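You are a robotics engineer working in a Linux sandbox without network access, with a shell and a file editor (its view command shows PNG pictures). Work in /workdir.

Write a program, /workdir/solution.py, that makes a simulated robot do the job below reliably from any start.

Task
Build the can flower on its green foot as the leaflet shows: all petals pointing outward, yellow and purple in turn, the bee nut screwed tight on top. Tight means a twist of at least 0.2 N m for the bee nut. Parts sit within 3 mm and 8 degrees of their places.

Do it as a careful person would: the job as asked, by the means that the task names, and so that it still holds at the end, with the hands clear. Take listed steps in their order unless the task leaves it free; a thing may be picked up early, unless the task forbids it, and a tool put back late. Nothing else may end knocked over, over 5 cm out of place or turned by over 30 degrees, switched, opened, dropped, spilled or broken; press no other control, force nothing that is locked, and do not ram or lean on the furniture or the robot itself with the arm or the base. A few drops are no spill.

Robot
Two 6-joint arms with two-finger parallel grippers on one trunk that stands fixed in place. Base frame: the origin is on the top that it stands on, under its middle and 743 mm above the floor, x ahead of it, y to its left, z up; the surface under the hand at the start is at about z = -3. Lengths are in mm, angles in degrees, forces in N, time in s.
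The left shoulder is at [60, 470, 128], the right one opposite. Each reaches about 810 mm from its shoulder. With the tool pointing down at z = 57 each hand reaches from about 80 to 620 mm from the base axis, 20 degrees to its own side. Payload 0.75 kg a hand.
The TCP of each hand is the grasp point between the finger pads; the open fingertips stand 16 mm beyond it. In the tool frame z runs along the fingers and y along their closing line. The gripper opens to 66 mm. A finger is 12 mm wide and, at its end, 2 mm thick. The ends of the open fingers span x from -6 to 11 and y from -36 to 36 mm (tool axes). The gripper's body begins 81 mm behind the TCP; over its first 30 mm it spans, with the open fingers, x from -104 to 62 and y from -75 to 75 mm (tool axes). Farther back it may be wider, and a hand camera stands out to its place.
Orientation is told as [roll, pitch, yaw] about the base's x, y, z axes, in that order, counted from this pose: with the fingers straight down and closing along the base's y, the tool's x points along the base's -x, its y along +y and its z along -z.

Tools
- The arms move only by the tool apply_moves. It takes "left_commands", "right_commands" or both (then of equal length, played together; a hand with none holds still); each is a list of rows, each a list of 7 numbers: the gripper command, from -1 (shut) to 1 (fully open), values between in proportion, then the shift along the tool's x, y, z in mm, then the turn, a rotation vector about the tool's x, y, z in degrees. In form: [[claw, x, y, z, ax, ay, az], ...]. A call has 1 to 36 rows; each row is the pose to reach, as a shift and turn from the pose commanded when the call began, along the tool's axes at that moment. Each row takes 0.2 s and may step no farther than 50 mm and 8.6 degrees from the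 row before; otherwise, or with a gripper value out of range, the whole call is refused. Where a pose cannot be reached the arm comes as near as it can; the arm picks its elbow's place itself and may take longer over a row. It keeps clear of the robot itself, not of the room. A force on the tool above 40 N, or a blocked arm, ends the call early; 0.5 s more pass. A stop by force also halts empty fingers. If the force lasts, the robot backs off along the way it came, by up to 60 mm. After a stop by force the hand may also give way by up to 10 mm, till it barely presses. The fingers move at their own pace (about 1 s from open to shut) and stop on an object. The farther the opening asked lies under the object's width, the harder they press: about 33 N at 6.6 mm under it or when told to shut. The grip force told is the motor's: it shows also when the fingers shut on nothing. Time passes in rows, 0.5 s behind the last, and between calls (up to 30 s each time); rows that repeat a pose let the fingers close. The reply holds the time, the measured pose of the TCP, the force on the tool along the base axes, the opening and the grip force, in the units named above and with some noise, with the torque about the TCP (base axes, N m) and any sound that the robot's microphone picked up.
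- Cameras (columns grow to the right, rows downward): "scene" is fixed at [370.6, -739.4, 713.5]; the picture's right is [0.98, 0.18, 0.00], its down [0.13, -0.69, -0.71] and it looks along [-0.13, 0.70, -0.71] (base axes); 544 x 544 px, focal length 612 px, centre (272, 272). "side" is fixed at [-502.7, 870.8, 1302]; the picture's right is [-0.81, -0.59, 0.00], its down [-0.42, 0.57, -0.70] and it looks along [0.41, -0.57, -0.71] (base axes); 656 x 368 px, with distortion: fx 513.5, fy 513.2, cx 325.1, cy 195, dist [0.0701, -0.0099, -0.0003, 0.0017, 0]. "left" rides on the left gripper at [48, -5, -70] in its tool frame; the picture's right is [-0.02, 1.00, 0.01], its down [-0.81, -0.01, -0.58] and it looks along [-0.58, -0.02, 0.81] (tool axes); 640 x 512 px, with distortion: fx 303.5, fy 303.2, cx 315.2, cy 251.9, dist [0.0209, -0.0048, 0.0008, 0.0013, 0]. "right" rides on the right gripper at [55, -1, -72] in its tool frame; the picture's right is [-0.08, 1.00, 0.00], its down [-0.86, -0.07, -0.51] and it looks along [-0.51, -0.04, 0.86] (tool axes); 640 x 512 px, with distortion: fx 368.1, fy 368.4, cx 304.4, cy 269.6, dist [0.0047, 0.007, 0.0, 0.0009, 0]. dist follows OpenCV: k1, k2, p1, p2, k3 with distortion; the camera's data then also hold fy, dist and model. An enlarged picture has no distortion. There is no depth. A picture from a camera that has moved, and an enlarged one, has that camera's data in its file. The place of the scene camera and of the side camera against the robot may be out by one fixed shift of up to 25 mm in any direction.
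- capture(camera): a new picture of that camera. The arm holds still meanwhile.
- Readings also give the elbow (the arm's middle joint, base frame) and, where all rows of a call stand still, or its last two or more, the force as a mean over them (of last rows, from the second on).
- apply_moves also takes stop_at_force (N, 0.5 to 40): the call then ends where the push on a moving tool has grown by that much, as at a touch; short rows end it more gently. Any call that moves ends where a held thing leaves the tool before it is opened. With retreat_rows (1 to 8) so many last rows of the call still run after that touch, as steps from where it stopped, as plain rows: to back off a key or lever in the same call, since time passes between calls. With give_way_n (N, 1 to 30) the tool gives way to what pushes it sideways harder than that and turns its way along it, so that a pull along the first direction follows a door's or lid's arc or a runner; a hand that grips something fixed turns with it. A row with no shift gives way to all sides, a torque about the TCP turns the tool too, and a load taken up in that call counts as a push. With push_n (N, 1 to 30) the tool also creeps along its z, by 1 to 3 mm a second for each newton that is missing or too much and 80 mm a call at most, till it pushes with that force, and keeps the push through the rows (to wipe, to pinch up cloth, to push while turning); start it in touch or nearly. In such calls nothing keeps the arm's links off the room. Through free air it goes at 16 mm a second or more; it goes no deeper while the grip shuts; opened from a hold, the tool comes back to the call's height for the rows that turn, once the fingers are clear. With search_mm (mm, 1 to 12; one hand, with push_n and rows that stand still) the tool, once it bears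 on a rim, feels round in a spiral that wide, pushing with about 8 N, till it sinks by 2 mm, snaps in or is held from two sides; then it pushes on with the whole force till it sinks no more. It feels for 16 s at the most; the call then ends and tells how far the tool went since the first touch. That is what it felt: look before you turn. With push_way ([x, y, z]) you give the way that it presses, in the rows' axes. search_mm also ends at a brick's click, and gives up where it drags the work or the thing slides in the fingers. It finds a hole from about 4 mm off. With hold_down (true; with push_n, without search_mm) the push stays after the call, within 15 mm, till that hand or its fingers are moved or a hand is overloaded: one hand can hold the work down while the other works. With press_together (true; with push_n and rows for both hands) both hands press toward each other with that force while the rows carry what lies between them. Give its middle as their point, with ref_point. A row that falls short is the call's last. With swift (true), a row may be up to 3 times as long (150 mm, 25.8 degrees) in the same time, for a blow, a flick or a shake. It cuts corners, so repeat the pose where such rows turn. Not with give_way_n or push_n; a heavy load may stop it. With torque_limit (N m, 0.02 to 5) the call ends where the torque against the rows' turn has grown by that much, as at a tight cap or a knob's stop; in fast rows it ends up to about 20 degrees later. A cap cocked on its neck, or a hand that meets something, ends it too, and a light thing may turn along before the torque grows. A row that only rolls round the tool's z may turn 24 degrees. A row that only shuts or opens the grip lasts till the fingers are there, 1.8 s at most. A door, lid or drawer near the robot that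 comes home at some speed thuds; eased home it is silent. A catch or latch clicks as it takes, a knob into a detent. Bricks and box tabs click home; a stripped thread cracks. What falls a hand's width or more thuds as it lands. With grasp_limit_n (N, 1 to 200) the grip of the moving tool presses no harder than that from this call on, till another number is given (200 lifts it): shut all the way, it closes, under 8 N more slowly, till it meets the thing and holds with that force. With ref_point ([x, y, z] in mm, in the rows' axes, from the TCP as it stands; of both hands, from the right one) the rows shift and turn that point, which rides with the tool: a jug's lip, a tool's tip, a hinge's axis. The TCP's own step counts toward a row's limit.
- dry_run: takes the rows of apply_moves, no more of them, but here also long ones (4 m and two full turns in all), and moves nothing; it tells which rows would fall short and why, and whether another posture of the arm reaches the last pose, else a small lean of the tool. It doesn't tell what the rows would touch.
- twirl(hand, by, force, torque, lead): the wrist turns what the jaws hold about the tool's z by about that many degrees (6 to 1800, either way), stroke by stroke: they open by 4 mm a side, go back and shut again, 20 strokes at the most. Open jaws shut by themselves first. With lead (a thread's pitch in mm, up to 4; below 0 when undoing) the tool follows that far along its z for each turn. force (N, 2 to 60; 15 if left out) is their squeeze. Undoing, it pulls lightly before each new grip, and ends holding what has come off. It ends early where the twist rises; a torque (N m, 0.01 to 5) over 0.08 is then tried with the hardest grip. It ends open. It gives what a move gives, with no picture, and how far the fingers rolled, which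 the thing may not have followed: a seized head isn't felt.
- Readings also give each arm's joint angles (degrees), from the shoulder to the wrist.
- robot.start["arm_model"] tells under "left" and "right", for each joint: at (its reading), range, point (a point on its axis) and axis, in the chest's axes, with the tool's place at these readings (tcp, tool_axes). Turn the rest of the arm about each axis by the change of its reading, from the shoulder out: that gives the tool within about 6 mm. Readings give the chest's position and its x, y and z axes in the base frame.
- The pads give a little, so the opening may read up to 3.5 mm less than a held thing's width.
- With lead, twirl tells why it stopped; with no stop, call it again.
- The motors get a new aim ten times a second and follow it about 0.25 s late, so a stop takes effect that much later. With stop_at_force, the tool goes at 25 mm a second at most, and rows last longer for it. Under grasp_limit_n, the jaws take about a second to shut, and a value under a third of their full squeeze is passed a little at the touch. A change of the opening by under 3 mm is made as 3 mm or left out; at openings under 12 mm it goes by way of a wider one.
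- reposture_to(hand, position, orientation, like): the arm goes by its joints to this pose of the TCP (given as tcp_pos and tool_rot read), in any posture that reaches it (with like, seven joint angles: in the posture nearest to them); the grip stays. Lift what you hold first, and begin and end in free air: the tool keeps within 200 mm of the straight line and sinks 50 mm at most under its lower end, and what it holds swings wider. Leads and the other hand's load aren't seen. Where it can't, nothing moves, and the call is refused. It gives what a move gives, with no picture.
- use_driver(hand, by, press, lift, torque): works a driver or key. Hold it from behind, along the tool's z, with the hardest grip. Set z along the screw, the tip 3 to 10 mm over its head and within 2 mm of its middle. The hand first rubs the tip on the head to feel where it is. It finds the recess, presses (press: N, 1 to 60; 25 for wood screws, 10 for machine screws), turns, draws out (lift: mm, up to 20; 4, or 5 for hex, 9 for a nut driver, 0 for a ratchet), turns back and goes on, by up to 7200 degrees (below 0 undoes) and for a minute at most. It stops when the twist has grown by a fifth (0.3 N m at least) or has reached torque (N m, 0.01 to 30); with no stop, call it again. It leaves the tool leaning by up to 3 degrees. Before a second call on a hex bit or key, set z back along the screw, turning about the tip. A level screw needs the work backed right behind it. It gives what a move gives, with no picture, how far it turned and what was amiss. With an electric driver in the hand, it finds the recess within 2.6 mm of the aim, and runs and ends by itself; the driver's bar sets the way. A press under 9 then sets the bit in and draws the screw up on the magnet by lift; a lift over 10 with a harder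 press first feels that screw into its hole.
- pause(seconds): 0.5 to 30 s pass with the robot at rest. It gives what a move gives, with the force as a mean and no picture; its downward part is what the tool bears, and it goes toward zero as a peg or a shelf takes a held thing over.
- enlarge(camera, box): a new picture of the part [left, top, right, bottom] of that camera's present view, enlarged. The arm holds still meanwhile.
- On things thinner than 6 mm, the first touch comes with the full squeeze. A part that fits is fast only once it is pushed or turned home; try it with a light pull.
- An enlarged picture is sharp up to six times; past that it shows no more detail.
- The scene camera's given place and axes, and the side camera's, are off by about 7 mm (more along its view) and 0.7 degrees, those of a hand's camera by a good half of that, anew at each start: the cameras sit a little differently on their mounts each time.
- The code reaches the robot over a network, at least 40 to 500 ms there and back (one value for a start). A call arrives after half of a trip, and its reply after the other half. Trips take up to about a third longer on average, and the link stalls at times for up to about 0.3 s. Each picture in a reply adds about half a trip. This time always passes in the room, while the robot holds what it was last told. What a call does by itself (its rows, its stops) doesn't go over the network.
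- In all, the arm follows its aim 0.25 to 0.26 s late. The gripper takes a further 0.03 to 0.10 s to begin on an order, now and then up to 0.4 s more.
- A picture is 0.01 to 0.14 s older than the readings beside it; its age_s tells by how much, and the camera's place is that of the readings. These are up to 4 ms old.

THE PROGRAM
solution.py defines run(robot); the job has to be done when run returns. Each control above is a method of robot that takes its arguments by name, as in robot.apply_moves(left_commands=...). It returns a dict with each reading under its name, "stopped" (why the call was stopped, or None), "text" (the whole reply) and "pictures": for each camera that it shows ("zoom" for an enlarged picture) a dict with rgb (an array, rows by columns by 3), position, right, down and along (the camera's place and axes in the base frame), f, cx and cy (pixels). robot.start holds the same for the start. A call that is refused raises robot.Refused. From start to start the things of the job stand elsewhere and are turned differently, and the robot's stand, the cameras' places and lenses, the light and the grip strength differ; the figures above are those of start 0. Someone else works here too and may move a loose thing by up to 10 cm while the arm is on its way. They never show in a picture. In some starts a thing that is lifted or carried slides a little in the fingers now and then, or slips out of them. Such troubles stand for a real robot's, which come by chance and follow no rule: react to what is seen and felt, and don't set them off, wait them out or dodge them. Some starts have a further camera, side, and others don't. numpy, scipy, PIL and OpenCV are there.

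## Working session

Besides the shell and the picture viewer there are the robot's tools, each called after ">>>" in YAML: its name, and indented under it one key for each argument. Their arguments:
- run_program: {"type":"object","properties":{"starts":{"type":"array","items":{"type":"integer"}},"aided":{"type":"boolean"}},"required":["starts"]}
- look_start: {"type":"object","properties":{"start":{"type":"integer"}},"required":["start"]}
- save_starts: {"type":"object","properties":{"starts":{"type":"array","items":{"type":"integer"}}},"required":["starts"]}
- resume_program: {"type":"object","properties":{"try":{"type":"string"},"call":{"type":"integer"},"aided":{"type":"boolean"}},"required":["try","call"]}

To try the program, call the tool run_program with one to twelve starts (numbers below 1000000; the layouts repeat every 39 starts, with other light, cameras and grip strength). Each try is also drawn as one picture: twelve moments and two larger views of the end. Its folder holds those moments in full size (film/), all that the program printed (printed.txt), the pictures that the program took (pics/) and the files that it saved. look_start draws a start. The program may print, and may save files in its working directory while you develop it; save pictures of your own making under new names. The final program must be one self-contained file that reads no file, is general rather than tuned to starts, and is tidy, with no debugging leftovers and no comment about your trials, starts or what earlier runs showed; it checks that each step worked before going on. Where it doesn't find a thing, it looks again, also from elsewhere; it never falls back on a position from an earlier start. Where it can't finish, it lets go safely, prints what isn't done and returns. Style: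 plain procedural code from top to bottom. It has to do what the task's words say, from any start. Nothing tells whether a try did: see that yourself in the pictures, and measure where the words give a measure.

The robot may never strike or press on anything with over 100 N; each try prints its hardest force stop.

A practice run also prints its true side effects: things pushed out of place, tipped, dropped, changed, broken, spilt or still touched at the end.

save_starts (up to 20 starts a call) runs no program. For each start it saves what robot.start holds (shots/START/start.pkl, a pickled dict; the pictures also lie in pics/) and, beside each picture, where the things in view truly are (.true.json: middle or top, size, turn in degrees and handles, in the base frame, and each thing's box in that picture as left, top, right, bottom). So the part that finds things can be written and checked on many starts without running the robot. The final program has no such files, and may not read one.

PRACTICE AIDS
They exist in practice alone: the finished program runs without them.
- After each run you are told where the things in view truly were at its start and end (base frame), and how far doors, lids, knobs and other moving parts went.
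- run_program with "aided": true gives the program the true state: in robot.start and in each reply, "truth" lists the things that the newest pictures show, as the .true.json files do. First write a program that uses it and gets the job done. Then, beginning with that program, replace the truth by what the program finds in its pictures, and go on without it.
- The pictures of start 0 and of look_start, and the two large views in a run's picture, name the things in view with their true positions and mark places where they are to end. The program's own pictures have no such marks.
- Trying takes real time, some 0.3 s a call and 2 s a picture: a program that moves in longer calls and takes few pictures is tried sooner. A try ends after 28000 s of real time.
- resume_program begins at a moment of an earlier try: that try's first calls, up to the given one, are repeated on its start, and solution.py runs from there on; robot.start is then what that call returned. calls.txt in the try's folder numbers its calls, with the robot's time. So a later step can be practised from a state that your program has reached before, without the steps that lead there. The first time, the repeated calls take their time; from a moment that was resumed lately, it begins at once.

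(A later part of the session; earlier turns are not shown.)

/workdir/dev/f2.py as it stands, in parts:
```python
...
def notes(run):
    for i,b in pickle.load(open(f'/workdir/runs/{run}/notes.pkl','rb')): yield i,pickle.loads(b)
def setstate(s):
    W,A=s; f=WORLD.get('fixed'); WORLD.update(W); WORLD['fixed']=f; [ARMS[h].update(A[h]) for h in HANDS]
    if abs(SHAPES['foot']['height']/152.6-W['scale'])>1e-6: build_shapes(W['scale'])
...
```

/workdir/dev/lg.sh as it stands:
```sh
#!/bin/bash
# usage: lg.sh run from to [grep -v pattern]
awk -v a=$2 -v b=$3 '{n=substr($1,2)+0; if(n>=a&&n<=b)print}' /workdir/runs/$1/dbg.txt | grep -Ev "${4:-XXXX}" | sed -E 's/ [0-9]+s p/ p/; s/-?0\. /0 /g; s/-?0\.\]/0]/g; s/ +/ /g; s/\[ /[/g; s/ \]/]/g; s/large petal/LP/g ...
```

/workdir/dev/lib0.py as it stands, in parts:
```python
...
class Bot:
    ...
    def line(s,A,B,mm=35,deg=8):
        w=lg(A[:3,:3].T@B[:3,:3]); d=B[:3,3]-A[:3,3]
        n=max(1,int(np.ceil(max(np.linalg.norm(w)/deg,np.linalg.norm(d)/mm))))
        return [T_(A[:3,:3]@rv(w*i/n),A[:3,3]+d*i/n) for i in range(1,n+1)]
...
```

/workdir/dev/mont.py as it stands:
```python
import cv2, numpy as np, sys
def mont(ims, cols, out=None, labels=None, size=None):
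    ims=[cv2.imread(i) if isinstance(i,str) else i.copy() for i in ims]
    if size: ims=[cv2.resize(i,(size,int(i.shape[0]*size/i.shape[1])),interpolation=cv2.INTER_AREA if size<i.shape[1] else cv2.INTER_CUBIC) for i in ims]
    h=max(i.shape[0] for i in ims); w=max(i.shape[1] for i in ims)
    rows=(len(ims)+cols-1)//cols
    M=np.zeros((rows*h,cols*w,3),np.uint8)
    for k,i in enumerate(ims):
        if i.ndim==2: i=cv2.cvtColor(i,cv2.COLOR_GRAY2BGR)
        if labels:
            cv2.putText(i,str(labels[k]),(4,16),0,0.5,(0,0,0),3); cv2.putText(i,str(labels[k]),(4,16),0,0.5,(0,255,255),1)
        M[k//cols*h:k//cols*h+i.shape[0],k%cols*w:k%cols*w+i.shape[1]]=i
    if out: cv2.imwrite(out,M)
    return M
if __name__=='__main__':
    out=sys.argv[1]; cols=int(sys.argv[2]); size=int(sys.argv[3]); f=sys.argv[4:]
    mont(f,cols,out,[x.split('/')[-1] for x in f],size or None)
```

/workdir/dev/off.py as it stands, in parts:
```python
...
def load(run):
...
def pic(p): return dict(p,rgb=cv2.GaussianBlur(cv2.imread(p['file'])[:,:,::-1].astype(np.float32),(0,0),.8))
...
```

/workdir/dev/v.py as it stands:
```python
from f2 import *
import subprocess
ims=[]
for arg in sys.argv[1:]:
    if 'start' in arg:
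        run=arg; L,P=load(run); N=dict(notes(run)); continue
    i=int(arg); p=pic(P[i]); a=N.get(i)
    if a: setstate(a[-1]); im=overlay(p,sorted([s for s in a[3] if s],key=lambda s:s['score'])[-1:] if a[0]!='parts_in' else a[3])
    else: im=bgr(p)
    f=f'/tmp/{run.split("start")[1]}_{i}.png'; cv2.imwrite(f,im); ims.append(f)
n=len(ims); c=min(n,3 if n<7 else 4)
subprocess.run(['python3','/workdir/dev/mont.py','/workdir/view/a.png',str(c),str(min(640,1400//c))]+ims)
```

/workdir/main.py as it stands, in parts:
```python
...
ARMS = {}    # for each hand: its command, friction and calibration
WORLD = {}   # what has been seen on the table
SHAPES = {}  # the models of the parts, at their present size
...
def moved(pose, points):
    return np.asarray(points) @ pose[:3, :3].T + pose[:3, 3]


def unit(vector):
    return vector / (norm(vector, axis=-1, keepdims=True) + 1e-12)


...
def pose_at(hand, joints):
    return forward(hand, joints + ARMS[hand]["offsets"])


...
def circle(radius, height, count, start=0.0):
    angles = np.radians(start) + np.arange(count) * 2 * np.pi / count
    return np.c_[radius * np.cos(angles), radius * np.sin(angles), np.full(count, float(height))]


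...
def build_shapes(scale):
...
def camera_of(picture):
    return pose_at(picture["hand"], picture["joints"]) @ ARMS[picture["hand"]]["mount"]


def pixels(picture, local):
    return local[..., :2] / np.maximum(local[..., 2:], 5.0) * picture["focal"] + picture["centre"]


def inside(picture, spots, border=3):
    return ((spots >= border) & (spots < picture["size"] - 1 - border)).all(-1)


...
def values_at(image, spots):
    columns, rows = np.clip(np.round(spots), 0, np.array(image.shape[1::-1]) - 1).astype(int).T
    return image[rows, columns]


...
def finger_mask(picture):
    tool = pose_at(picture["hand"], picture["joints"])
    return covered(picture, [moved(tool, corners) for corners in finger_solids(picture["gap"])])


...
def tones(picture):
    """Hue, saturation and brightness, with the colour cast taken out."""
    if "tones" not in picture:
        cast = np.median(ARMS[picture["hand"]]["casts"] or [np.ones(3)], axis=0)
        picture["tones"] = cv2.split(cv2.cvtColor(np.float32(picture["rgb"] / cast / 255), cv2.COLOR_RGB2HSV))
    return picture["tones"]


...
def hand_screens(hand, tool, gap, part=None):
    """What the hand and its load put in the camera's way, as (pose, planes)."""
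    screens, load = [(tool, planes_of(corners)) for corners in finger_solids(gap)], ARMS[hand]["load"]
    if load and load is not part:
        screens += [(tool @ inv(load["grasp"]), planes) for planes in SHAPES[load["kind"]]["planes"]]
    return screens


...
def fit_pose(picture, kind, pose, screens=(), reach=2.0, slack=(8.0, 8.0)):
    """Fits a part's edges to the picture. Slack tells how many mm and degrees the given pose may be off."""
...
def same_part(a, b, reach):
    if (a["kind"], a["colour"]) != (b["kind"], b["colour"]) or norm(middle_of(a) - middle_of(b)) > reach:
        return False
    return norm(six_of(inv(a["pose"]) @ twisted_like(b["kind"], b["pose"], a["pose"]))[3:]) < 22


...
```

View /workdir/view/a.png

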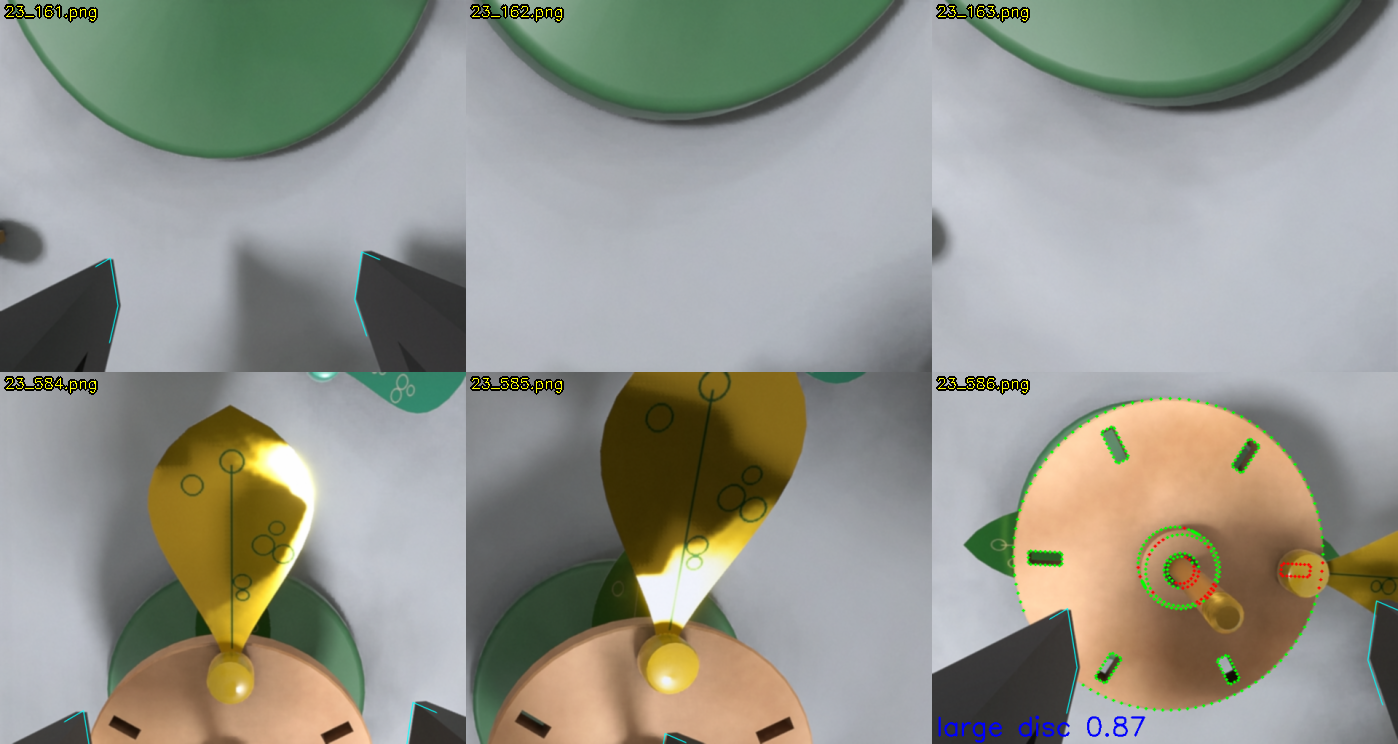

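```bash
cd /workdir/dev; export OMP_NUM_THREADS=1; cat f2.py | head -40; cat > m6.py <<'E'
from f2 import *
import collections
R={}
for d in sorted(glob.glob('/workdir/runs/03[789]_start*')+glob.glob('/workdir/runs/04[1-9]_start*')):
    run=d.split('/')[-1]; s=int(run.split('start')[1])
    if s in R: continue
    try: L,P=load(run); N=dict(notes(run))
    except Exception as e: continue
    acc=collections.defaultdict(list)
    for i,a in N.items():
        if a[0] not in('look_at','in_hand'): continue
        S=[x for x in a[3] if x and x['score']>0.75]
        if not S: continue
        part=a[-1][0]['parts'][a[2]]; key=(part['colour'],part['kind'][-4:] if part['colour']=='green' else '',a[1][0])
        if len(acc[key])>=6: continue
        setstate(a[-1]); p=pic(P[i]); x=S[-1]; sh=SHAPES[x['kind']]; skin=sh['skin'][sh['painted']]; eye=inv(x['local'])[:3,3]
        skin=skin[np.einsum('ij,ij->i',unit(eye-skin[:,:3]),skin[:,3:])>0.3]; sp=pixels(p,moved(x['local'],skin[:,:3]))
        sp=sp[inside(p,sp)]; sp=sp[~values_at(finger_mask(p),sp)]
        h,sa,v=[values_at(t,sp) for t in tones(p)]; ok=(v<0.85)&(v>0.15)
        if ok.sum()>10: acc[key].append((np.median(h[ok]),np.median(sa[ok])))
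    R[s]={k:np.median(v,0) for k,v in acc.items() if v}
pickle.dump(R,open('hues.pkl','wb'))
for c in sorted({k[:2] for r in R.values() for k in r}):
    v=np.array([(x[0],x[1],s) for s,r in R.items() for k,x in r.items() if k[:2]==c])
    print(c,len(v),'hue %.1f sd %.1f min %.0f (%d) max %.0f (%d) | sat %.2f sd %.2f min %.2f max %.2f'%(v[:,0].mean(),v[:,0].std(),v[:,0].min(),v[v[:,0].argmin(),2],v[:,0].max(),v[v[:,0].argmax(),2],v[:,1].mean(),v[:,1].std(),v[:,1].min(),v[:,1].max()))
E
time python3 m6.py
```

```text
from off import *
def notes(run):
    for i,b in pickle.load(open(f'/workdir/runs/{run}/notes.pkl','rb')): yield i,pickle.loads(b)
def setstate(s):
    W,A=s; f=WORLD.get('fixed'); WORLD.update(W); WORLD['fixed']=f; [ARMS[h].update(A[h]) for h in HANDS]
    if abs(SHAPES['foot']['height']/152.6-W['scale'])>1e-6: build_shapes(W['scale'])
if __name__=='__main__':
    # usage: run picnumbers...
    run=sys.argv[1]; L,P=load(run); want=[int(a) for a in sys.argv[2:]]; ims=[]; N={}
    for i,a in notes(run): N[i]=a
    for i in want:
        p=pic(P[i]); a=N.get(i)
        if a: setstate(a[-1]); im=overlay(p,[s for s in a[3] if s][-1:] if a[0]!='parts_in' else a[3])
        else: im=bgr(p)
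        cv2.putText(im,str(i),(5,35),0,1.2,(0,0,255),2); cv2.imwrite(f'/tmp/f2_{len(ims)}.png',im); ims.append(f'/tmp/f2_{len(ims)}.png')
    import subprocess; n=len(ims); c=min(n,3 if n<10 else 4)
    subprocess.run(['python3','/workdir/dev/mont.py','/workdir/view/a.png',str(c),str(min(640,1500//c))]+ims)
('brass', '') 31 hue 38.6 sd 2.0 min 35 (20) max 42 (9) | sat 0.65 sd 0.06 min 0.35 max 0.73
('green', 'aves') 26 hue 122.7 sd 3.9 min 115 (7) max 130 (14) | sat 0.53 sd 0.03 min 0.47 max 0.59
('green', 'bead') 35 hue 121.8 sd 4.0 min 114 (27) max 131 (19) | sat 0.44 sd 0.04 min 0.36 max 0.55
('green', 'foot') 42 hue 123.3 sd 8.3 min 83 (10) max 133 (14) | sat 0.31 sd 0.03 min 0.26 max 0.47
('orange', '') 23 hue 23.9 sd 2.8 min 17 (22) max 29 (19) | sat 0.80 sd 0.08 min 0.64 max 0.95
('purple', '') 46 hue 274.9 sd 2.6 min 271 (18) max 283 (21) | sat 0.49 sd 0.04 min 0.40 max 0.59
('teal', '') 41 hue 167.6 sd 5.1 min 157 (18) max 178 (21) | sat 0.53 sd 0.07 min 0.37 max 0.66
('white', '') 25 hue 36.7 sd 3.2 min 28 (22) max 43 (8) | sat 0.13 sd 0.02 min 0.10 max 0.16
('wood', '') 55 hue 31.8 sd 2.5 min 27 (23) max 37 (29) | sat 0.47 sd 0.03 min 0.40 max 0.56
('yellow', '') 47 hue 49.4 sd 2.7 min 40 (18) max 55 (21) | sat 0.82 sd 0.08 min 0.65 max 0.96
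real	0m39.929s
user	0m34.504s
sys	0m2.468s
```

```bash
cd /workdir; cat src/55_map.py src/60_survey.py
```

```text
# ---------------------------------------------------------------- a map of what else stands on the table

CELL = 5.0
GRID = np.stack(np.meshgrid(np.arange(-30, 760, CELL), np.arange(-640, 820, CELL), indexing="ij"), -1)
LEVELS = (0, 7, 13, 20, 28, 38, 50, 65)
RACK_HEIGHT, CLUTTER_HEIGHT, BOARD_HEIGHT, BOARD_SLOPE = 13, 80.0, 285.0, 1.9


def rack_mask(picture):
    """The pixels of the low wooden racks."""
    mask = np.zeros(picture["rgb"].shape[:2], np.uint8)
    for patch in patches(colour_mask(picture, "wood"), 400):
        outline = outline_of(patch)
        width, length = sorted(cv2.minAreaRect(np.float32(on_level(picture, outline, RACK_HEIGHT)[:, :2]))[1])
        if width < 45 and length > 2.2 * width + 10:
            cv2.fillConvexPoly(mask, outline.astype(np.int32), 1)
    return grown(mask, 6)


def on_grid(picture, mask, level):
    """Which cells of the map, at this height, a mask of the picture covers."""
    points = np.dstack([GRID, np.full(GRID.shape[:2], WORLD["table"] + level)])
    spots = pixels(picture, moved(inv(camera_of(picture)), points))
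    cells = inside(picture, spots)
    cells[cells] = values_at(mask, spots[cells])
    return cells


def map_table(pictures):
    """Maps how high things may stand: no higher than where a wide picture looks through to the table."""
    heights = np.full(GRID.shape[:2], CLUTTER_HEIGHT)
    views, hidden = np.zeros((2, *heights.shape))
    for picture in pictures:
        bare, racks = grown(table_mask(picture), 2), rack_mask(picture)
        parts, fingers = grown(parts_mask(picture, WORLD["parts"]), 9), grown(finger_mask(picture), 8)
        views += on_grid(picture, ~parts & ~fingers, 0)
        hidden += on_grid(picture, ~parts & ~fingers & ~bare, 0)
        for level in LEVELS:
            clear = on_grid(picture, (bare | parts | racks & (level >= RACK_HEIGHT)) & ~fingers, level)
            heights[clear & (heights > level)] = level
    solid = grown(~grown(hidden <= 0.7 * views, 1), 1)
    heights[solid] = np.maximum(heights[solid], RACK_HEIGHT)
    off_plate = np.min([norm(GRID, axis=2) - 50] + [np.abs(GRID - ARMS[hand]["shoulder"][:2]).max(2) - 105
                                                    for hand in HANDS], axis=0)
    heights[(off_plate < 0) | (off_plate < 28) & (heights > RACK_HEIGHT)] = RACK_HEIGHT
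    boards = grown(~grown(~grown(hidden > 0.45 * views, 2), 9), 7) & (GRID[..., 0] > 430)
    for board in patches(boards, 1):
        if GRID[board][:, 0].max() > 660:
            front = cv2.erode(np.where(board, GRID[..., 0], 1e3).min(0, keepdims=True), np.ones((1, 11)))
            heights[board] = np.minimum(BOARD_SLOPE * (GRID[..., 0] - front) + 20, BOARD_HEIGHT)[board]
    WORLD.update(heights=heights, fixed=np.vstack([robot_cloud(), height_cloud(heights)]))


def height_cloud(heights):
    """Points on the tops and the walls of what is mapped."""
    rims = cv2.erode(heights, np.ones((3, 3)))
    clouds = [np.c_[GRID[heights > 0], heights[heights > 0]]]
    for level in np.arange(5, BOARD_HEIGHT, 7):
        walls = (rims < level) & (level < heights)
        clouds.append(np.c_[GRID[walls], np.full(walls.sum(), level)])
    return np.vstack(clouds) + UP * WORLD["table"]


# ---------------------------------------------------------------- looking over the table, and calibrating

SURVEY = np.array([[75, -40, 130, -5, 35, -160], [65, 10, 65, -30, 80, -150], [60, -15, 95, -25, 110, -85],
                   [45, 30, 35, 25, 105, 130], [30, -10, 105, 10, 40, 120], [-25, -40, 120, 35, 115, 45],
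                   [20, -5, 90, -40, 95, -65], [15, -40, 120, -30, 65, -155]], float)
PATCH_AREAS = {"foot": (2500, 11000), "bead": (130, 650), "leaves": (200, 2300), "large disc": (2200, 7500),
               "small disc": (1600, 5500), "large petal": (35, 2600), "small petal": (35, 1800),
               "dome": (250, 1000), "bee": (50, 1000)}


def same_part(a, b, reach):
    if (a["kind"], a["colour"]) != (b["kind"], b["colour"]) or norm(middle_of(a) - middle_of(b)) > reach:
        return False
    return norm(six_of(inv(a["pose"]) @ twisted_like(b["kind"], b["pose"], a["pose"]))[3:]) < 22


def twisted_like(kind, pose, model):
    """Of the poses that look the same as this one, the one that is turned most like the model."""
    relative, period = pose[:3, :3].T @ model[:3, :3], SHAPES[kind]["period"]
    twist = np.degrees(np.arctan2(relative[1, 0] - relative[0, 1], relative[0, 0] + relative[1, 1]))
    return pose @ turn("z", twist - wrap(twist, period) if period else twist)


def leeway(hand):
    """How far off, in mm, this hand's camera may still place a thing."""
    views = {sighting["joints"].round().tobytes() for sighting in WORLD["sightings"] if sighting["hand"] == hand}
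    return (50, 40, 22, 12)[min(len(views), 3)]


def refind(picture, part):
    """Looks for a known part at or near its place."""
    kind, colour, rest = part["kind"], part["colour"], shift(z=-WORLD["table"]) @ part["pose"]
    twists = (0,) if not SHAPES[kind]["period"] else (0, -5, 5)
    poses = likely_poses(picture, kind, colour_mask(picture, colour), middle_of(part),
                         [turn("z", twist) @ rest for twist in twists], 1)
    sighting = best_fit(picture, kind, colour, poses + [part["pose"]], part)
    return sighting if sighting and same_part(part, sighting, max(15, leeway(picture["hand"]))) else None


def recognise(picture, kind, colour, patch, thorough, part=None, level=0.0):
    """The sighting of a part that makes this patch and lies at this height over the table, if there is one."""
    place = on_level(picture, outline_of(patch), level + 10).mean(0)
    rests = shift(z=level) @ ways_to_lie(kind, thorough)
    poses = likely_poses(picture, kind, patch, place, rests, 8 if thorough else 4)
    doubt, least = leeway(picture["hand"]), 0.4 if WORLD["surveyed"] else 0.55
    sighting = best_fit(picture, kind, colour, poses, part, slack=(doubt * 0.7, 10.0))
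    return sighting if sighting and sighting["shown"] > least and abs(lowest_point(sighting) - level - 5) < doubt else None


def lowest_point(part):
    return moved(part["pose"], SHAPES[part["kind"]]["hull"])[:, 2].min() - WORLD["table"]


def parts_in(picture, outline, thorough=False):
    """Sightings of the parts within an outline on the table."""
    region, place = covered(picture, [outline]), outline.mean(0)
    per_mm = picture["focal"] / moved(inv(camera_of(picture)), place)[2]
    known = parts_that_are("loose", "built")
    found = [refind(picture, part) for part in known
             if part["state"] == "loose" and norm((middle_of(part) - place)[:2]) < spread(outline) + 10]
    found = [sighting for sighting in found if sighting]
    for kind, colour in wanted() if WORLD["surveyed"] else KIT:
        free = ~grown(parts_mask(picture, found + known * WORLD["surveyed"]), 5)
        if kind == "spacer":
            places = patches(region & free, 250 * per_mm ** 2)[:1] if not found else []
        else:
            least, most = np.array(PATCH_AREAS[kind]) * per_mm ** 2
            places = [patch for patch in patches(~grown(~grown(colour_mask(picture, colour), 3), 3) & free, least)
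                      if patch.sum() < most and region[patch].mean() > 0.4][:2]
        for patch in places:
            sighting = recognise(picture, kind, colour, patch, False)
            sighting = sighting or thorough and recognise(picture, kind, colour, patch, True)
            if sighting and all(norm(middle_of(sighting) - middle_of(earlier)) > 8 for earlier in found):
                found.append(sighting)
    return found


def wanted():
    """The kinds and colours of which parts are still missing."""
    have = [(part["kind"], part["colour"]) for part in WORLD["parts"] if part["state"] != "lost"]
    return [sort for sort, count in KIT.items() if have.count(sort) < count]


def sighted_pose(sighting, scale=None):
    local = sighting["local"]
    return camera_of(sighting) @ frame(local[:3, :3], local[:3, 3] * (scale or WORLD["scale"]) / sighting["scale"])


def group_sightings():
    """Makes a part of each group of sightings that agree."""
    WORLD["parts"] = []
    for sighting in sorted(WORLD["sightings"], key=lambda sighting: -sighting["score"]):
        sighting["pose"] = sighted_pose(sighting)
        near = [part for part in WORLD["parts"] if same_part(
            part, sighting, 8 + max(leeway(sighting["hand"]), leeway(part["sightings"][0]["hand"])))]
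        if near:
            min(near, key=lambda part: norm(middle_of(part) - middle_of(sighting)))["sightings"].append(sighting)
        else:
            WORLD["parts"].append(new_part(sighting))


def new_part(sighting):
    return dict(kind=sighting["kind"], colour=sighting["colour"], pose=sighting["pose"], state="loose",
                sightings=[sighting], failed=[], setbacks=0, removals=0, slot=None, effort=0.0, rise=0.0, twist=0.0, checked=0)


def resting_errors(kind, pose, table):
    """How far a part that stands upright is from standing level on the table, in units of what is usual."""
    rest = SHAPES[kind]["rests"]["on its tab" if kind == "small petal" else "upright"]
    if angle_between(pose[2, :3], rest[2, :3]) > 12:
        return np.zeros(3)
    usual = [1.0, 1.5, 0.5] if "petal" in kind else [0.1, 0.1, 0.2]
    return np.r_[np.degrees(pose[2, :2] - rest[2, :2]), pose[2, 3] - rest[2, 3] - table] / usual


def sighting_weights(sighting):
    local, radius = sighting["local"], SHAPES[sighting["kind"]]["radius"]
    ray = local[:3, 3] @ local[:3, :3] * (0.001 + 0.06 / radius)
    floor = np.diag([0.2, 0.2, 0.2, 0.2, 0.2, 0.15 if SHAPES[sighting["kind"]]["period"] else 1000]) ** 2
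    floor[:3, :3] += np.outer(ray, ray)
    return np.linalg.cholesky(inv(sighting["doubt"] + floor)).T


def fingertip_shape():
    """The edges round the tips of the open fingers, in the tool frame."""
    edges = []
    for side in (-1, 1):
        rim = FINGERTIP + [0, side * FULL_GAP / 2, 0] + np.array(
            [[-7.5, 0.56 * side, -8], [-5.1, 0, 0], [5.1, 0, 0], [8.05, 0.56 * side, -8]])
        edges += [edge_samples(np.linspace(a, b, 12)[2:-2], unit(b - a), UP, -UP, True) for a, b in zip(rim, rim[1:])]
    return dict(edges=np.vstack(edges), planes=[], middle=FINGERTIP, radius=35.0)


def sight_fingers(picture):
    """Finds how a camera sits on its hand from where it sees the open fingertips."""
    arm = ARMS[picture["hand"]]
    for depth in (-8, 0, 8):
        sighting = dict(pose=camera_of(picture) @ shift(z=depth) @ inv(arm["told_mount"]))
        for reach in (9, 1):
            sighting = fit_pose(picture, "fingertips", sighting["pose"], reach=reach, slack=(6.0, 0.01))
        if sighting["score"] > max(arm["finger_score"], 0.7):
            arm.update(finger_score=sighting["score"], sighted_mount=inv(sighting["local"]))


def apply_calibration(values):
    for hand, (offsets, slip) in zip(HANDS, values[:24].reshape(2, 2, 6)):
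        ARMS[hand].update(offsets=offsets, mount=nudge(slip) @ ARMS[hand]["sighted_mount"])
    WORLD["table"] = values[24]


def calibration_errors(values, changes):
    """For each part, how far its sightings are from its pose, and its pose from resting on the table."""
    apply_calibration(values)
    errors = []
    for part, change in zip(WORLD["parts"], changes):
        pose = part["pose"] @ nudge(change)
        rows = [np.r_[resting_errors(part["kind"], pose, values[24]), 0, 0, 0]]
        for sighting in part["sightings"]:
            seen = sighted_pose(sighting, values[25] / 100)
            rows.append(sighting["weights"] @ six_of(inv(seen) @ twisted_like(part["kind"], pose, seen)))
        errors += rows
    return np.array(errors)


def calibrate(rounds=2):
    """Solves for the joints' offsets, the cameras' mounts, the table's height, the parts' size and their poses."""
    usual = np.r_[np.zeros(24), -4, 96.5]
    slips = [0.15 if ARMS[hand]["finger_score"] else 4.0 for hand in HANDS]
    spreads = np.r_[np.ravel([[2, 1, 1, 4, 2, 4, slip, slip, slip, 0.4, 0.4, 0.4] for slip in slips]), 6, 3]
    values = WORLD.get("calibration", usual)
    group_sightings()
    parts = WORLD["parts"]
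    owners = np.repeat(range(len(parts)), [1 + len(part["sightings"]) for part in parts])
    still = np.zeros((len(parts), 6))
    for tolerance in np.geomspace(40, 3, rounds) if parts else ():
        errors = calibration_errors(values, still)
        slopes = np.zeros((len(errors), 6, 26 + still.size))
        for i, step in enumerate(np.eye(26) / 100):
            slopes[:, :, i] = (calibration_errors(values + step, still) - errors) * 100
        for i, step in enumerate(np.eye(6) / 100):
            slopes[range(len(errors)), :, 26 + 6 * owners + i] = (calibration_errors(values, still + step) - errors) * 100
        stiffness = np.r_[spreads, np.full(still.size, 100)] ** -2.0
        step = np.zeros(len(stiffness))
        for width in np.geomspace(5 * tolerance, 3, 4):
            weights = 1 / np.hypot(1, norm(errors + slopes @ step, axis=1) / width)
            rows, rest = (slopes * weights[:, None, None]).reshape(-1, len(step)), (errors * weights[:, None]).ravel()
            step = np.linalg.solve(rows.T @ rows + np.diag(stiffness),
                                   stiffness * np.r_[usual - values, still.ravel()] - rows.T @ rest)
        values = values + step[:26]
        for part, change in zip(parts, step[26:].reshape(-1, 6)):
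            part["pose"] = part["pose"] @ nudge(change)
    WORLD["calibration"] = values
    apply_calibration(values)
    build_shapes(values[25] / 100)


def known_at(outline):
    """The known part that fills this outline, if there is one."""
    for part in parts_that_are("loose", "built"):
        if cKDTree(part_cloud(part)[:, :2]).query(outline[:, :2])[0].max() < (6 if WORLD["surveyed"] else 22):
            return part
    return None


def look_round(hand, thorough=False):
    """Takes a wide picture and a close one of each thing in it that is new or helps to calibrate."""
    wide = take_picture(hand)
    learn_cast(wide)
    outlines = []
    for outline in spots_in(wide):
        if all(norm(outline.mean(0) - earlier.mean(0)) > 0.75 * spread(earlier) for earlier in outlines):
            outlines.append(outline)
    eye = camera_of(wide)[:3, 3]
    outlines = [(outline, known_at(outline)) for outline in outlines if norm(outline.mean(0) - eye) < 560]
    new = [outline for outline, part in outlines if not part
           and (thorough or sum(norm(outline.mean(0) - place) < 15 for place in WORLD["blanks"]) < 2)]
    known = sorted(((outline, part) for outline, part in outlines if part and not WORLD["surveyed"]),
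                   key=lambda pair: 12 * len(pair[1]["sightings"]) - min(SHAPES[pair[1]["kind"]]["radius"], 45))
    sightings = []
    for outline in new + [outline for outline, _ in known[:5]]:
        found = parts_in(zoom_on(hand, outline, 14 if spread(outline) > 14 else 45), outline, thorough)
        sightings += [sighting for sighting in found if not any(same_part(sighting, seen, 8) for seen in sightings)]
        if not found:
            WORLD["blanks"].append(outline.mean(0))
    return wide, sightings


def survey_from(hand, joints, views):
    travel(hand, joints)
    wide, sightings = look_round(hand)
    views.append(wide)
    sight_fingers(wide)
    WORLD["sightings"] += [dict(sighting, weights=sighting_weights(sighting)) for sighting in sightings]
    if sightings:
        calibrate()


def survey():
    """Looks over the table with both hands, finds the parts and calibrates the arms on them."""
    views = []
    for hand, joints in itertools.product(HANDS, SURVEY):
        attempt(survey_from, hand, joints, views)
    calibrate(rounds=3)
    ranked = sorted(WORLD["parts"], key=lambda part: -sum(sighting["score"] ** 2 for sighting in part["sightings"]))
    ranked = [part for part in ranked if -6 < lowest_point(part) < 25]
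    WORLD["parts"] = [part for sort, count in KIT.items()
                      for part in [part for part in ranked if sort == (part["kind"], part["colour"])][:count]]
    WORLD["surveyed"] = True
    map_table(views)


def draw_in(hand):
    """Folds an arm and parks it, before anything is known of the table."""
    start = read_joints(hand)
    folded = np.r_[start[0], PARKED[1:]]
    follow(hand, swing_path(hand, start, folded) + swing_path(hand, folded, PARKED), swift=True)


def begin(robot):
    set_up_arms(robot)
    WORLD.clear()
    WORLD.update(table=-4.0, parts=[], sightings=[], blanks=[], fixed=robot_cloud(), surveyed=False)
    build_shapes(0.965)
    SHAPES["fingertips"] = fingertip_shape()
    for hand in HANDS:
        attempt(draw_in, hand)
```

```bash
cd /workdir; head -1 runs/041_start26/dbg.txt | cut -c150-300; dev/lg.sh 041_start26 820 1140 'settle|dip|push' | grep -v "parts_in.*\(SP\|LP\)" | head -60; head -1 runs/041_start28/dbg.txt | cut -c150-300; dev/lg.sh 041_start28 775 830 'settle|dip|push'; cd dev; export OMP_NUM_THREADS=1; python3 v.py 041_start26 530 531 532 561 562 041_start28 358
```

```text
 0.07 -0.03 -3.03 96.81] [] [np.float64(0.8958333333333334), np.float64(0.8958333333333334)] 310 47
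[821 p341] look_at SP T [0.88/0.94] [1.3 -0.1 0.8] [0.3 -0.1 -1.]
[823 p342] look_at SP T [0.84/0.97] [-0.6 0.1 0.8] [-0.1 -0.1 -1.4]
[825 p343] look_at SP T [0.87/0.96] [0.2 0.6 0.5] [0.1 -0.2 -3.2]
[827 p344] look_at SP T [0.80/1.00] [-0.3 -0.2 1.] [-0.2 0.2 1.4]
[827 p344] STEP-SETBACK there is no way to get a dome to its place
[827 p344] STEP-SETBACK there is no way to get a dome to its place
[827 p344] STEP-SETBACK there is no way to get a dome to its place
[827 p344] STEP-SETBACK there is no way to get a dome to its place
[827 p344] STEP-SETBACK the dome is not where it was
[906 p408] parts_in [535. -143. 5.] 61 [(bee, brass, 0.78)] 0.1
[924 p425] parts_in [483. -133. 5.] 24 [(bee, brass, 0.71)] 0.1
[1026 p512] parts_in [465. -202. 5.] 79 [(bee, brass, 0.90)] 0.0
[1042 p527] parts_in [288. -281. 5.] 23 [(dome, orange, 0.88)] 0.0
[1044 p529] SEARCH dome T calls 217
[1044 p529] MOVE dome orange loose [291. -280 -5.] tilt 0 0.1 r az 30 lean 8 steps 1 
[1046 p530] look_at dome False [None, None, None, None] [0 0 0] [0 0 0]
[1048 p531] look_at dome False [None, None, None, None] [0 0 0] [0 0 0]
[1050 p532] look_at dome False [None, None, None, None] [0 0 0] [0 0 0]
[1050 p532] STEP-SETBACK the dome is not where it was
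[1061 p541] parts_in [468. -139. 5.] 15 [(bee, brass, 0.73)] 0.0
[1072 p551] parts_in [489. -131. 5.] 11 [(bee, brass, 0.77)] 0.0
[1082 p559] parts_in [294. -277. 5.] 26 [(dome, orange, 0.80)] 0.0
[1083 p560] SEARCH dome T calls 33
[1083 p560] MOVE dome orange loose [289. -284. -5.] tilt 0 1.2 r az 90 lean 16 steps 1 
[1086 p561] look_at dome T [0.97/1.00] [0.3 3.2 1.9] [0 0 0]
[1096 p562] in_hand T [0.84/0.91, 0.83/0.91] gap 25.8 [-0.2 -0.3 -0.6] [-0.1 -0.1 0]
[1096 p562] MOVE dome orange held [290 -281. -4.] tilt 0 0.0 r az 90 lean 16 steps 1 
[1098 p563] look_at small disc T [0.82/0.50] [1. 3.2 1.2] [0.1 -0.2 -1.2]
[1100 p564] tip 0.98/1.00 [0 0.2 0]
[1102 p565] in_hand T [0.85/0.92, 0.87/0.91] gap 25.8 [0 0.1 0] [-0.3 0.2 -0.1]
[1107 p565] STEP-SETBACK the dome did not go in
[1107 p565] MOVE dome orange held [290 -281. -4.] tilt 0 0.0 r az 90 lean 16 steps 1 
[1109 p566] look_at small disc T [0.92/0.51] [-0.2 -0.2 0] [0 0.1 0.8]
[1111 p567] tip 1.00/1.00 [-0.4 -0.3 0]
[1113 p568] in_hand T [0.95/0.92] gap 25.8 [-0.7 -0.1 -0.5] [0.1 -7.4 0.1]
[1126 p569] look_at dome T [0.94/0.88] [0.6 0.1 -0.5] [0 0 0]
[1126 p569] MOVE bee brass loose [473. -122. -3.] tilt 0 7.5 r az -105 lean -0 steps 2 
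[1128 p570] look_at bee T [0.81/1.00] [2. 3. 1.6] [0 0 0]
[1136 p571] in_hand T [0.83/0.75, 0.80/0.74] gap 24.1 [-0.3 -0.4 0.5] [-0.1 -0.9 0]
[1136 p571] MOVE bee brass held [476. -119. -2.] tilt 0 7.7 r az -105 lean 1 steps 2 
[1136 p571] STEP-SETBACK there is no free way
[1136 p571] MOVE bee brass held [476. -119. -2.] tilt 0 10.2 r az -105 lean 1 steps 2 
[1136 p571] STEP-SETBACK there is no free way
[1136 p571] MOVE bee brass held [476. -119. -2.] tilt 0 10.3 r az -105 lean 1 steps 2 
[1138 p572] in_hand T [0.83/0.76, 0.79/0.70] gap 24.1 [0 0 -0.2] [0 -0.2 0]
 0.07  0.01 -6.12 97.68] [('dome', 'orange')] [np.float64(1.0), np.float64(1.0)] 242 42
[775 p327] look_at SP T [0.87/0.99] [-0.5 -0.6 0.6] [0.1 -0.2 -0.1]
[807 p354] parts_in [300 -54. 2.] 19 [(dome, orange, 0.82)] 0.1
[810 p357] SEARCH dome T calls 35
[810 p357] MOVE dome orange loose [307. -49. -9.] tilt 0 1.1 r az -150 lean 25 steps 1 
[813 p358] look_at dome T [0.95/1.00] [0.6 0.4 2.4] [0 0 0]
[820 p359] in_hand T [0.94/0.91] gap 25.9 [0.2 -0.2 0] [0.2 0.4 0.1]
[820 p359] MOVE dome orange held [307. -49. -6.] tilt 0 0.0 r az -150 lean 25 steps 1 
[822 p360] look_at small disc T [0.92/0.59] [0 -0.1 0.5] [0 0 1.5]
[824 p361] tip 1.00/1.00 [-0.1 0 0]
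[826 p362] in_hand T [0.93/0.91] gap 25.9 [0 0 0] [0 -0.1 0]
```

View /workdir/view/a.png

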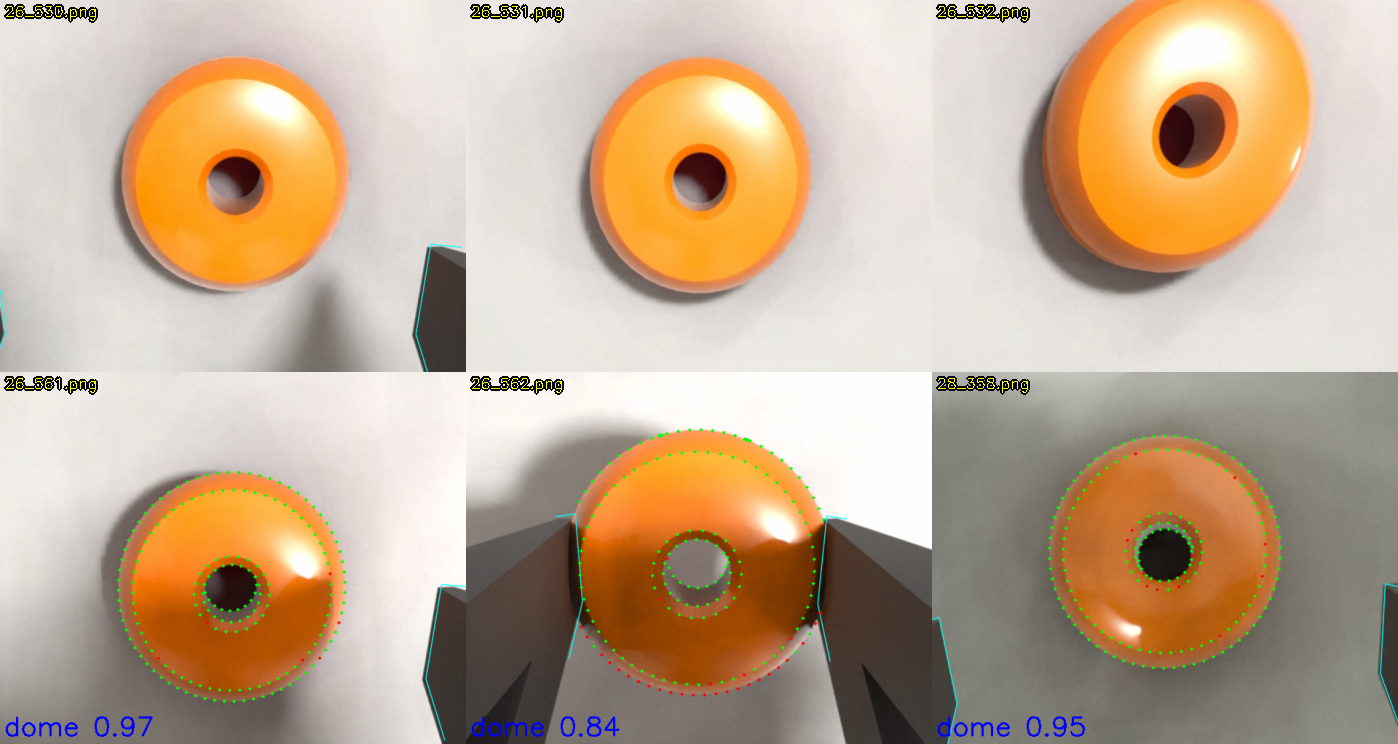

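```bash
cd /workdir/dev; export OMP_NUM_THREADS=1; cat > m7.py <<'E'
from f2 import *
def all_runs():
    R={}
    for d in sorted(glob.glob('/workdir/runs/03[789]_start*')+glob.glob('/workdir/runs/0[4-9][0-9]_start*')):
        if os.path.exists(d+'/notes.pkl'): R[int(d.split('start')[1])]=d.split('/')[-1]
    return [R[s] for s in sorted(R)]
def first_state(run):
    f=sorted(glob.glob(f'/workdir/runs/{run}/state_*.pkl'),key=lambda f:int(f.split('_')[-1][:-4]))[0]
    W,A=pickle.load(open(f,'rb')); WORLD.update(W); ARMS.update(A); build_shapes(W['scale'])
def real_parts(run,N):
    first_state(run); real={i:dict(p) for i,p in enumerate(WORLD['parts']) if len(p['sightings'])>=2 and max(s['score'] for s in p['sightings'])>0.78}; done=set()
    for i in sorted(N):
        a=N[i]
        if a[0]=='in_hand': done.add(a[2])
        if a[0]=='look_at' and a[2] not in done:
            p=a[-1][0]['parts'][a[2]]; S=[s for s in a[3] if s and s['score']>0.7]
            if S and p['state']=='loose':
                done.add(a[2]); q=dict(p,pose=S[-1]['pose'])
                if a[2]<len(WORLD['parts']) and same_part(q,WORLD['parts'][a[2]],12): real[a[2]]=dict(WORLD['parts'][a[2]])
                elif a[2] not in real: real[a[2]]=q
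    return list(real.values())
import os
if __name__=='__main__':
  out=[]
  for run in all_runs()[int(sys.argv[1])::2]:
    L,P=load(run); N=dict(notes(run)); real=real_parts(run,N)
    for i in sorted(N):
        a=N[i]
        if a[0]!='parts_in' or a[-1][0]['surveyed']: continue
        p=None; p=pic(P[i])
        for j,part in enumerate(real):
            sh=SHAPES[part['kind']]; loc=moved(inv(camera_of(p))@part['pose'],sh['skin'][sh['painted'],:3][::5])
            if inside(p,pixels(p,loc)).mean()<0.9: continue
            scr=hand_screens(p['hand'],pose_at(p['hand'],p['joints']),66.)
            x=fit_pose(p,part['kind'],part['pose'],scr,3.0,(3.,3.))
            if x['score']<0.55 or x['shown']<0.6: continue
            skin=sh['skin'][sh['painted']]; eye=inv(x['local'])[:3,3]
            skin=skin[np.einsum('ij,ij->i',unit(eye-skin[:,:3]),skin[:,3:])>0.3]; sp=pixels(p,moved(x['local'],skin[:,:3]))
            sp=sp[inside(p,sp)]; sp=sp[~values_at(finger_mask(p),sp)]
            if len(sp)>5: out.append((run,i,j,part['kind'],part['colour'],x['score'],any(s['kind']==part['kind'] and norm(s['local'][:3,3]-x['local'][:3,3])<30 for s in a[3]),np.c_[np.array([values_at(t,sp) for t in tones(p)]).T,values_at(p['rgb'],sp).max(1)][::1+len(sp)//150]))
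  pickle.dump(out,open(f'paint{sys.argv[1]}.pkl','wb'))
E
time (python3 m7.py 0 & python3 m7.py 1; wait); cat > m8.py <<'E'
import pickle,numpy as np,cv2
O=pickle.load(open('paint0.pkl','rb'))+pickle.load(open('paint1.pkl','rb'))
im=np.full((520,1300,3),255,np.uint8); C=dict(yellow=(0,200,220),orange=(0,80,255),wood=(120,120,120),brass=(200,0,0),white=(0,160,0))
for sort in sorted({o[3:5] for o in O}):
    S=[o for o in O if o[3:5]==sort]; M=[]
    for o in S:
        v=o[7]; ok=~((v[:,3]>205)&(v[:,1]<0.3)) if sort[1]!='white' else np.ones(len(v),bool)
        if ok.sum()>4:
            m=np.median(v[ok],0); M.append(m)
            if sort[1] in C: cv2.circle(im,(int(m[0]*18),int(510-m[1]*500)),3,C[sort[1]],-1 if m[3]<245 else 1)
    M=np.array(M); print(sort,len(S),'found %.2f'%np.mean([o[6] for o in S]),'hue',np.percentile(M[:,0],[1,5,50,95,99]).round(),'sat',np.percentile(M[:,1],[1,5,50,95,99]).round(2),'sv',np.percentile(M[:,1]*M[:,2],[1,5]).round(3))
for h in range(0,71,10): cv2.line(im,(h*18,0),(h*18,520),(200,200,200)); cv2.putText(im,str(h),(h*18,518),0,.5,0)
for s in range(1,10): cv2.line(im,(0,510-s*50),(1300,510-s*50),(200,200,200)); cv2.putText(im,'.%d'%s,(0,510-s*50),0,.5,0)
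cv2.imwrite('/workdir/view/a.png',im)
E
python3 m8.py
```

```text
('bead', 'green') 219 found 0.71 hue [114. 115. 122. 128. 129.] sat [0.34 0.36 0.41 0.47 0.48] sv [0.116 0.133]
('bee', 'brass') 106 found 0.74 hue [34. 36. 39. 42. 43.] sat [0.53 0.56 0.64 0.72 0.77] sv [0.238 0.255]
('dome', 'orange') 105 found 0.75 hue [20. 21. 26. 33. 37.] sat [0.57 0.62 0.73 0.81 0.82] sv [0.464 0.536]
('foot', 'green') 85 found 0.92 hue [119. 121. 127. 133. 133.] sat [0.26 0.27 0.31 0.33 0.34] sv [0.109 0.12 ]
('large disc', 'wood') 94 found 0.97 hue [28. 29. 32. 37. 38.] sat [0.35 0.37 0.43 0.48 0.49] sv [0.292 0.3  ]
('large petal', 'purple') 371 found 0.82 hue [269. 270. 274. 279. 281.] sat [0.31 0.36 0.47 0.54 0.56] sv [0.129 0.161]
('large petal', 'yellow') 372 found 0.85 hue [46. 47. 51. 57. 62.] sat [0.43 0.47 0.74 0.86 0.89] sv [0.306 0.372]
('leaves', 'green') 116 found 0.90 hue [114. 115. 122. 126. 127.] sat [0.43 0.44 0.5  0.55 0.56] sv [0.2   0.212]
('small disc', 'wood') 104 found 0.97 hue [29. 30. 33. 38. 39.] sat [0.37 0.38 0.43 0.47 0.47] sv [0.25  0.309]
('small petal', 'teal') 653 found 0.78 hue [158. 159. 168. 177. 180.] sat [0.36 0.43 0.52 0.59 0.62] sv [0.179 0.218]
('spacer', 'white') 107 found 0.75 hue [ 23.  31.  43. 271. 289.] sat [0.02 0.04 0.08 0.12 0.14] sv [0.019 0.034]
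real	0m54.066s
user	1m37.468s
sys	0m2.887s
```

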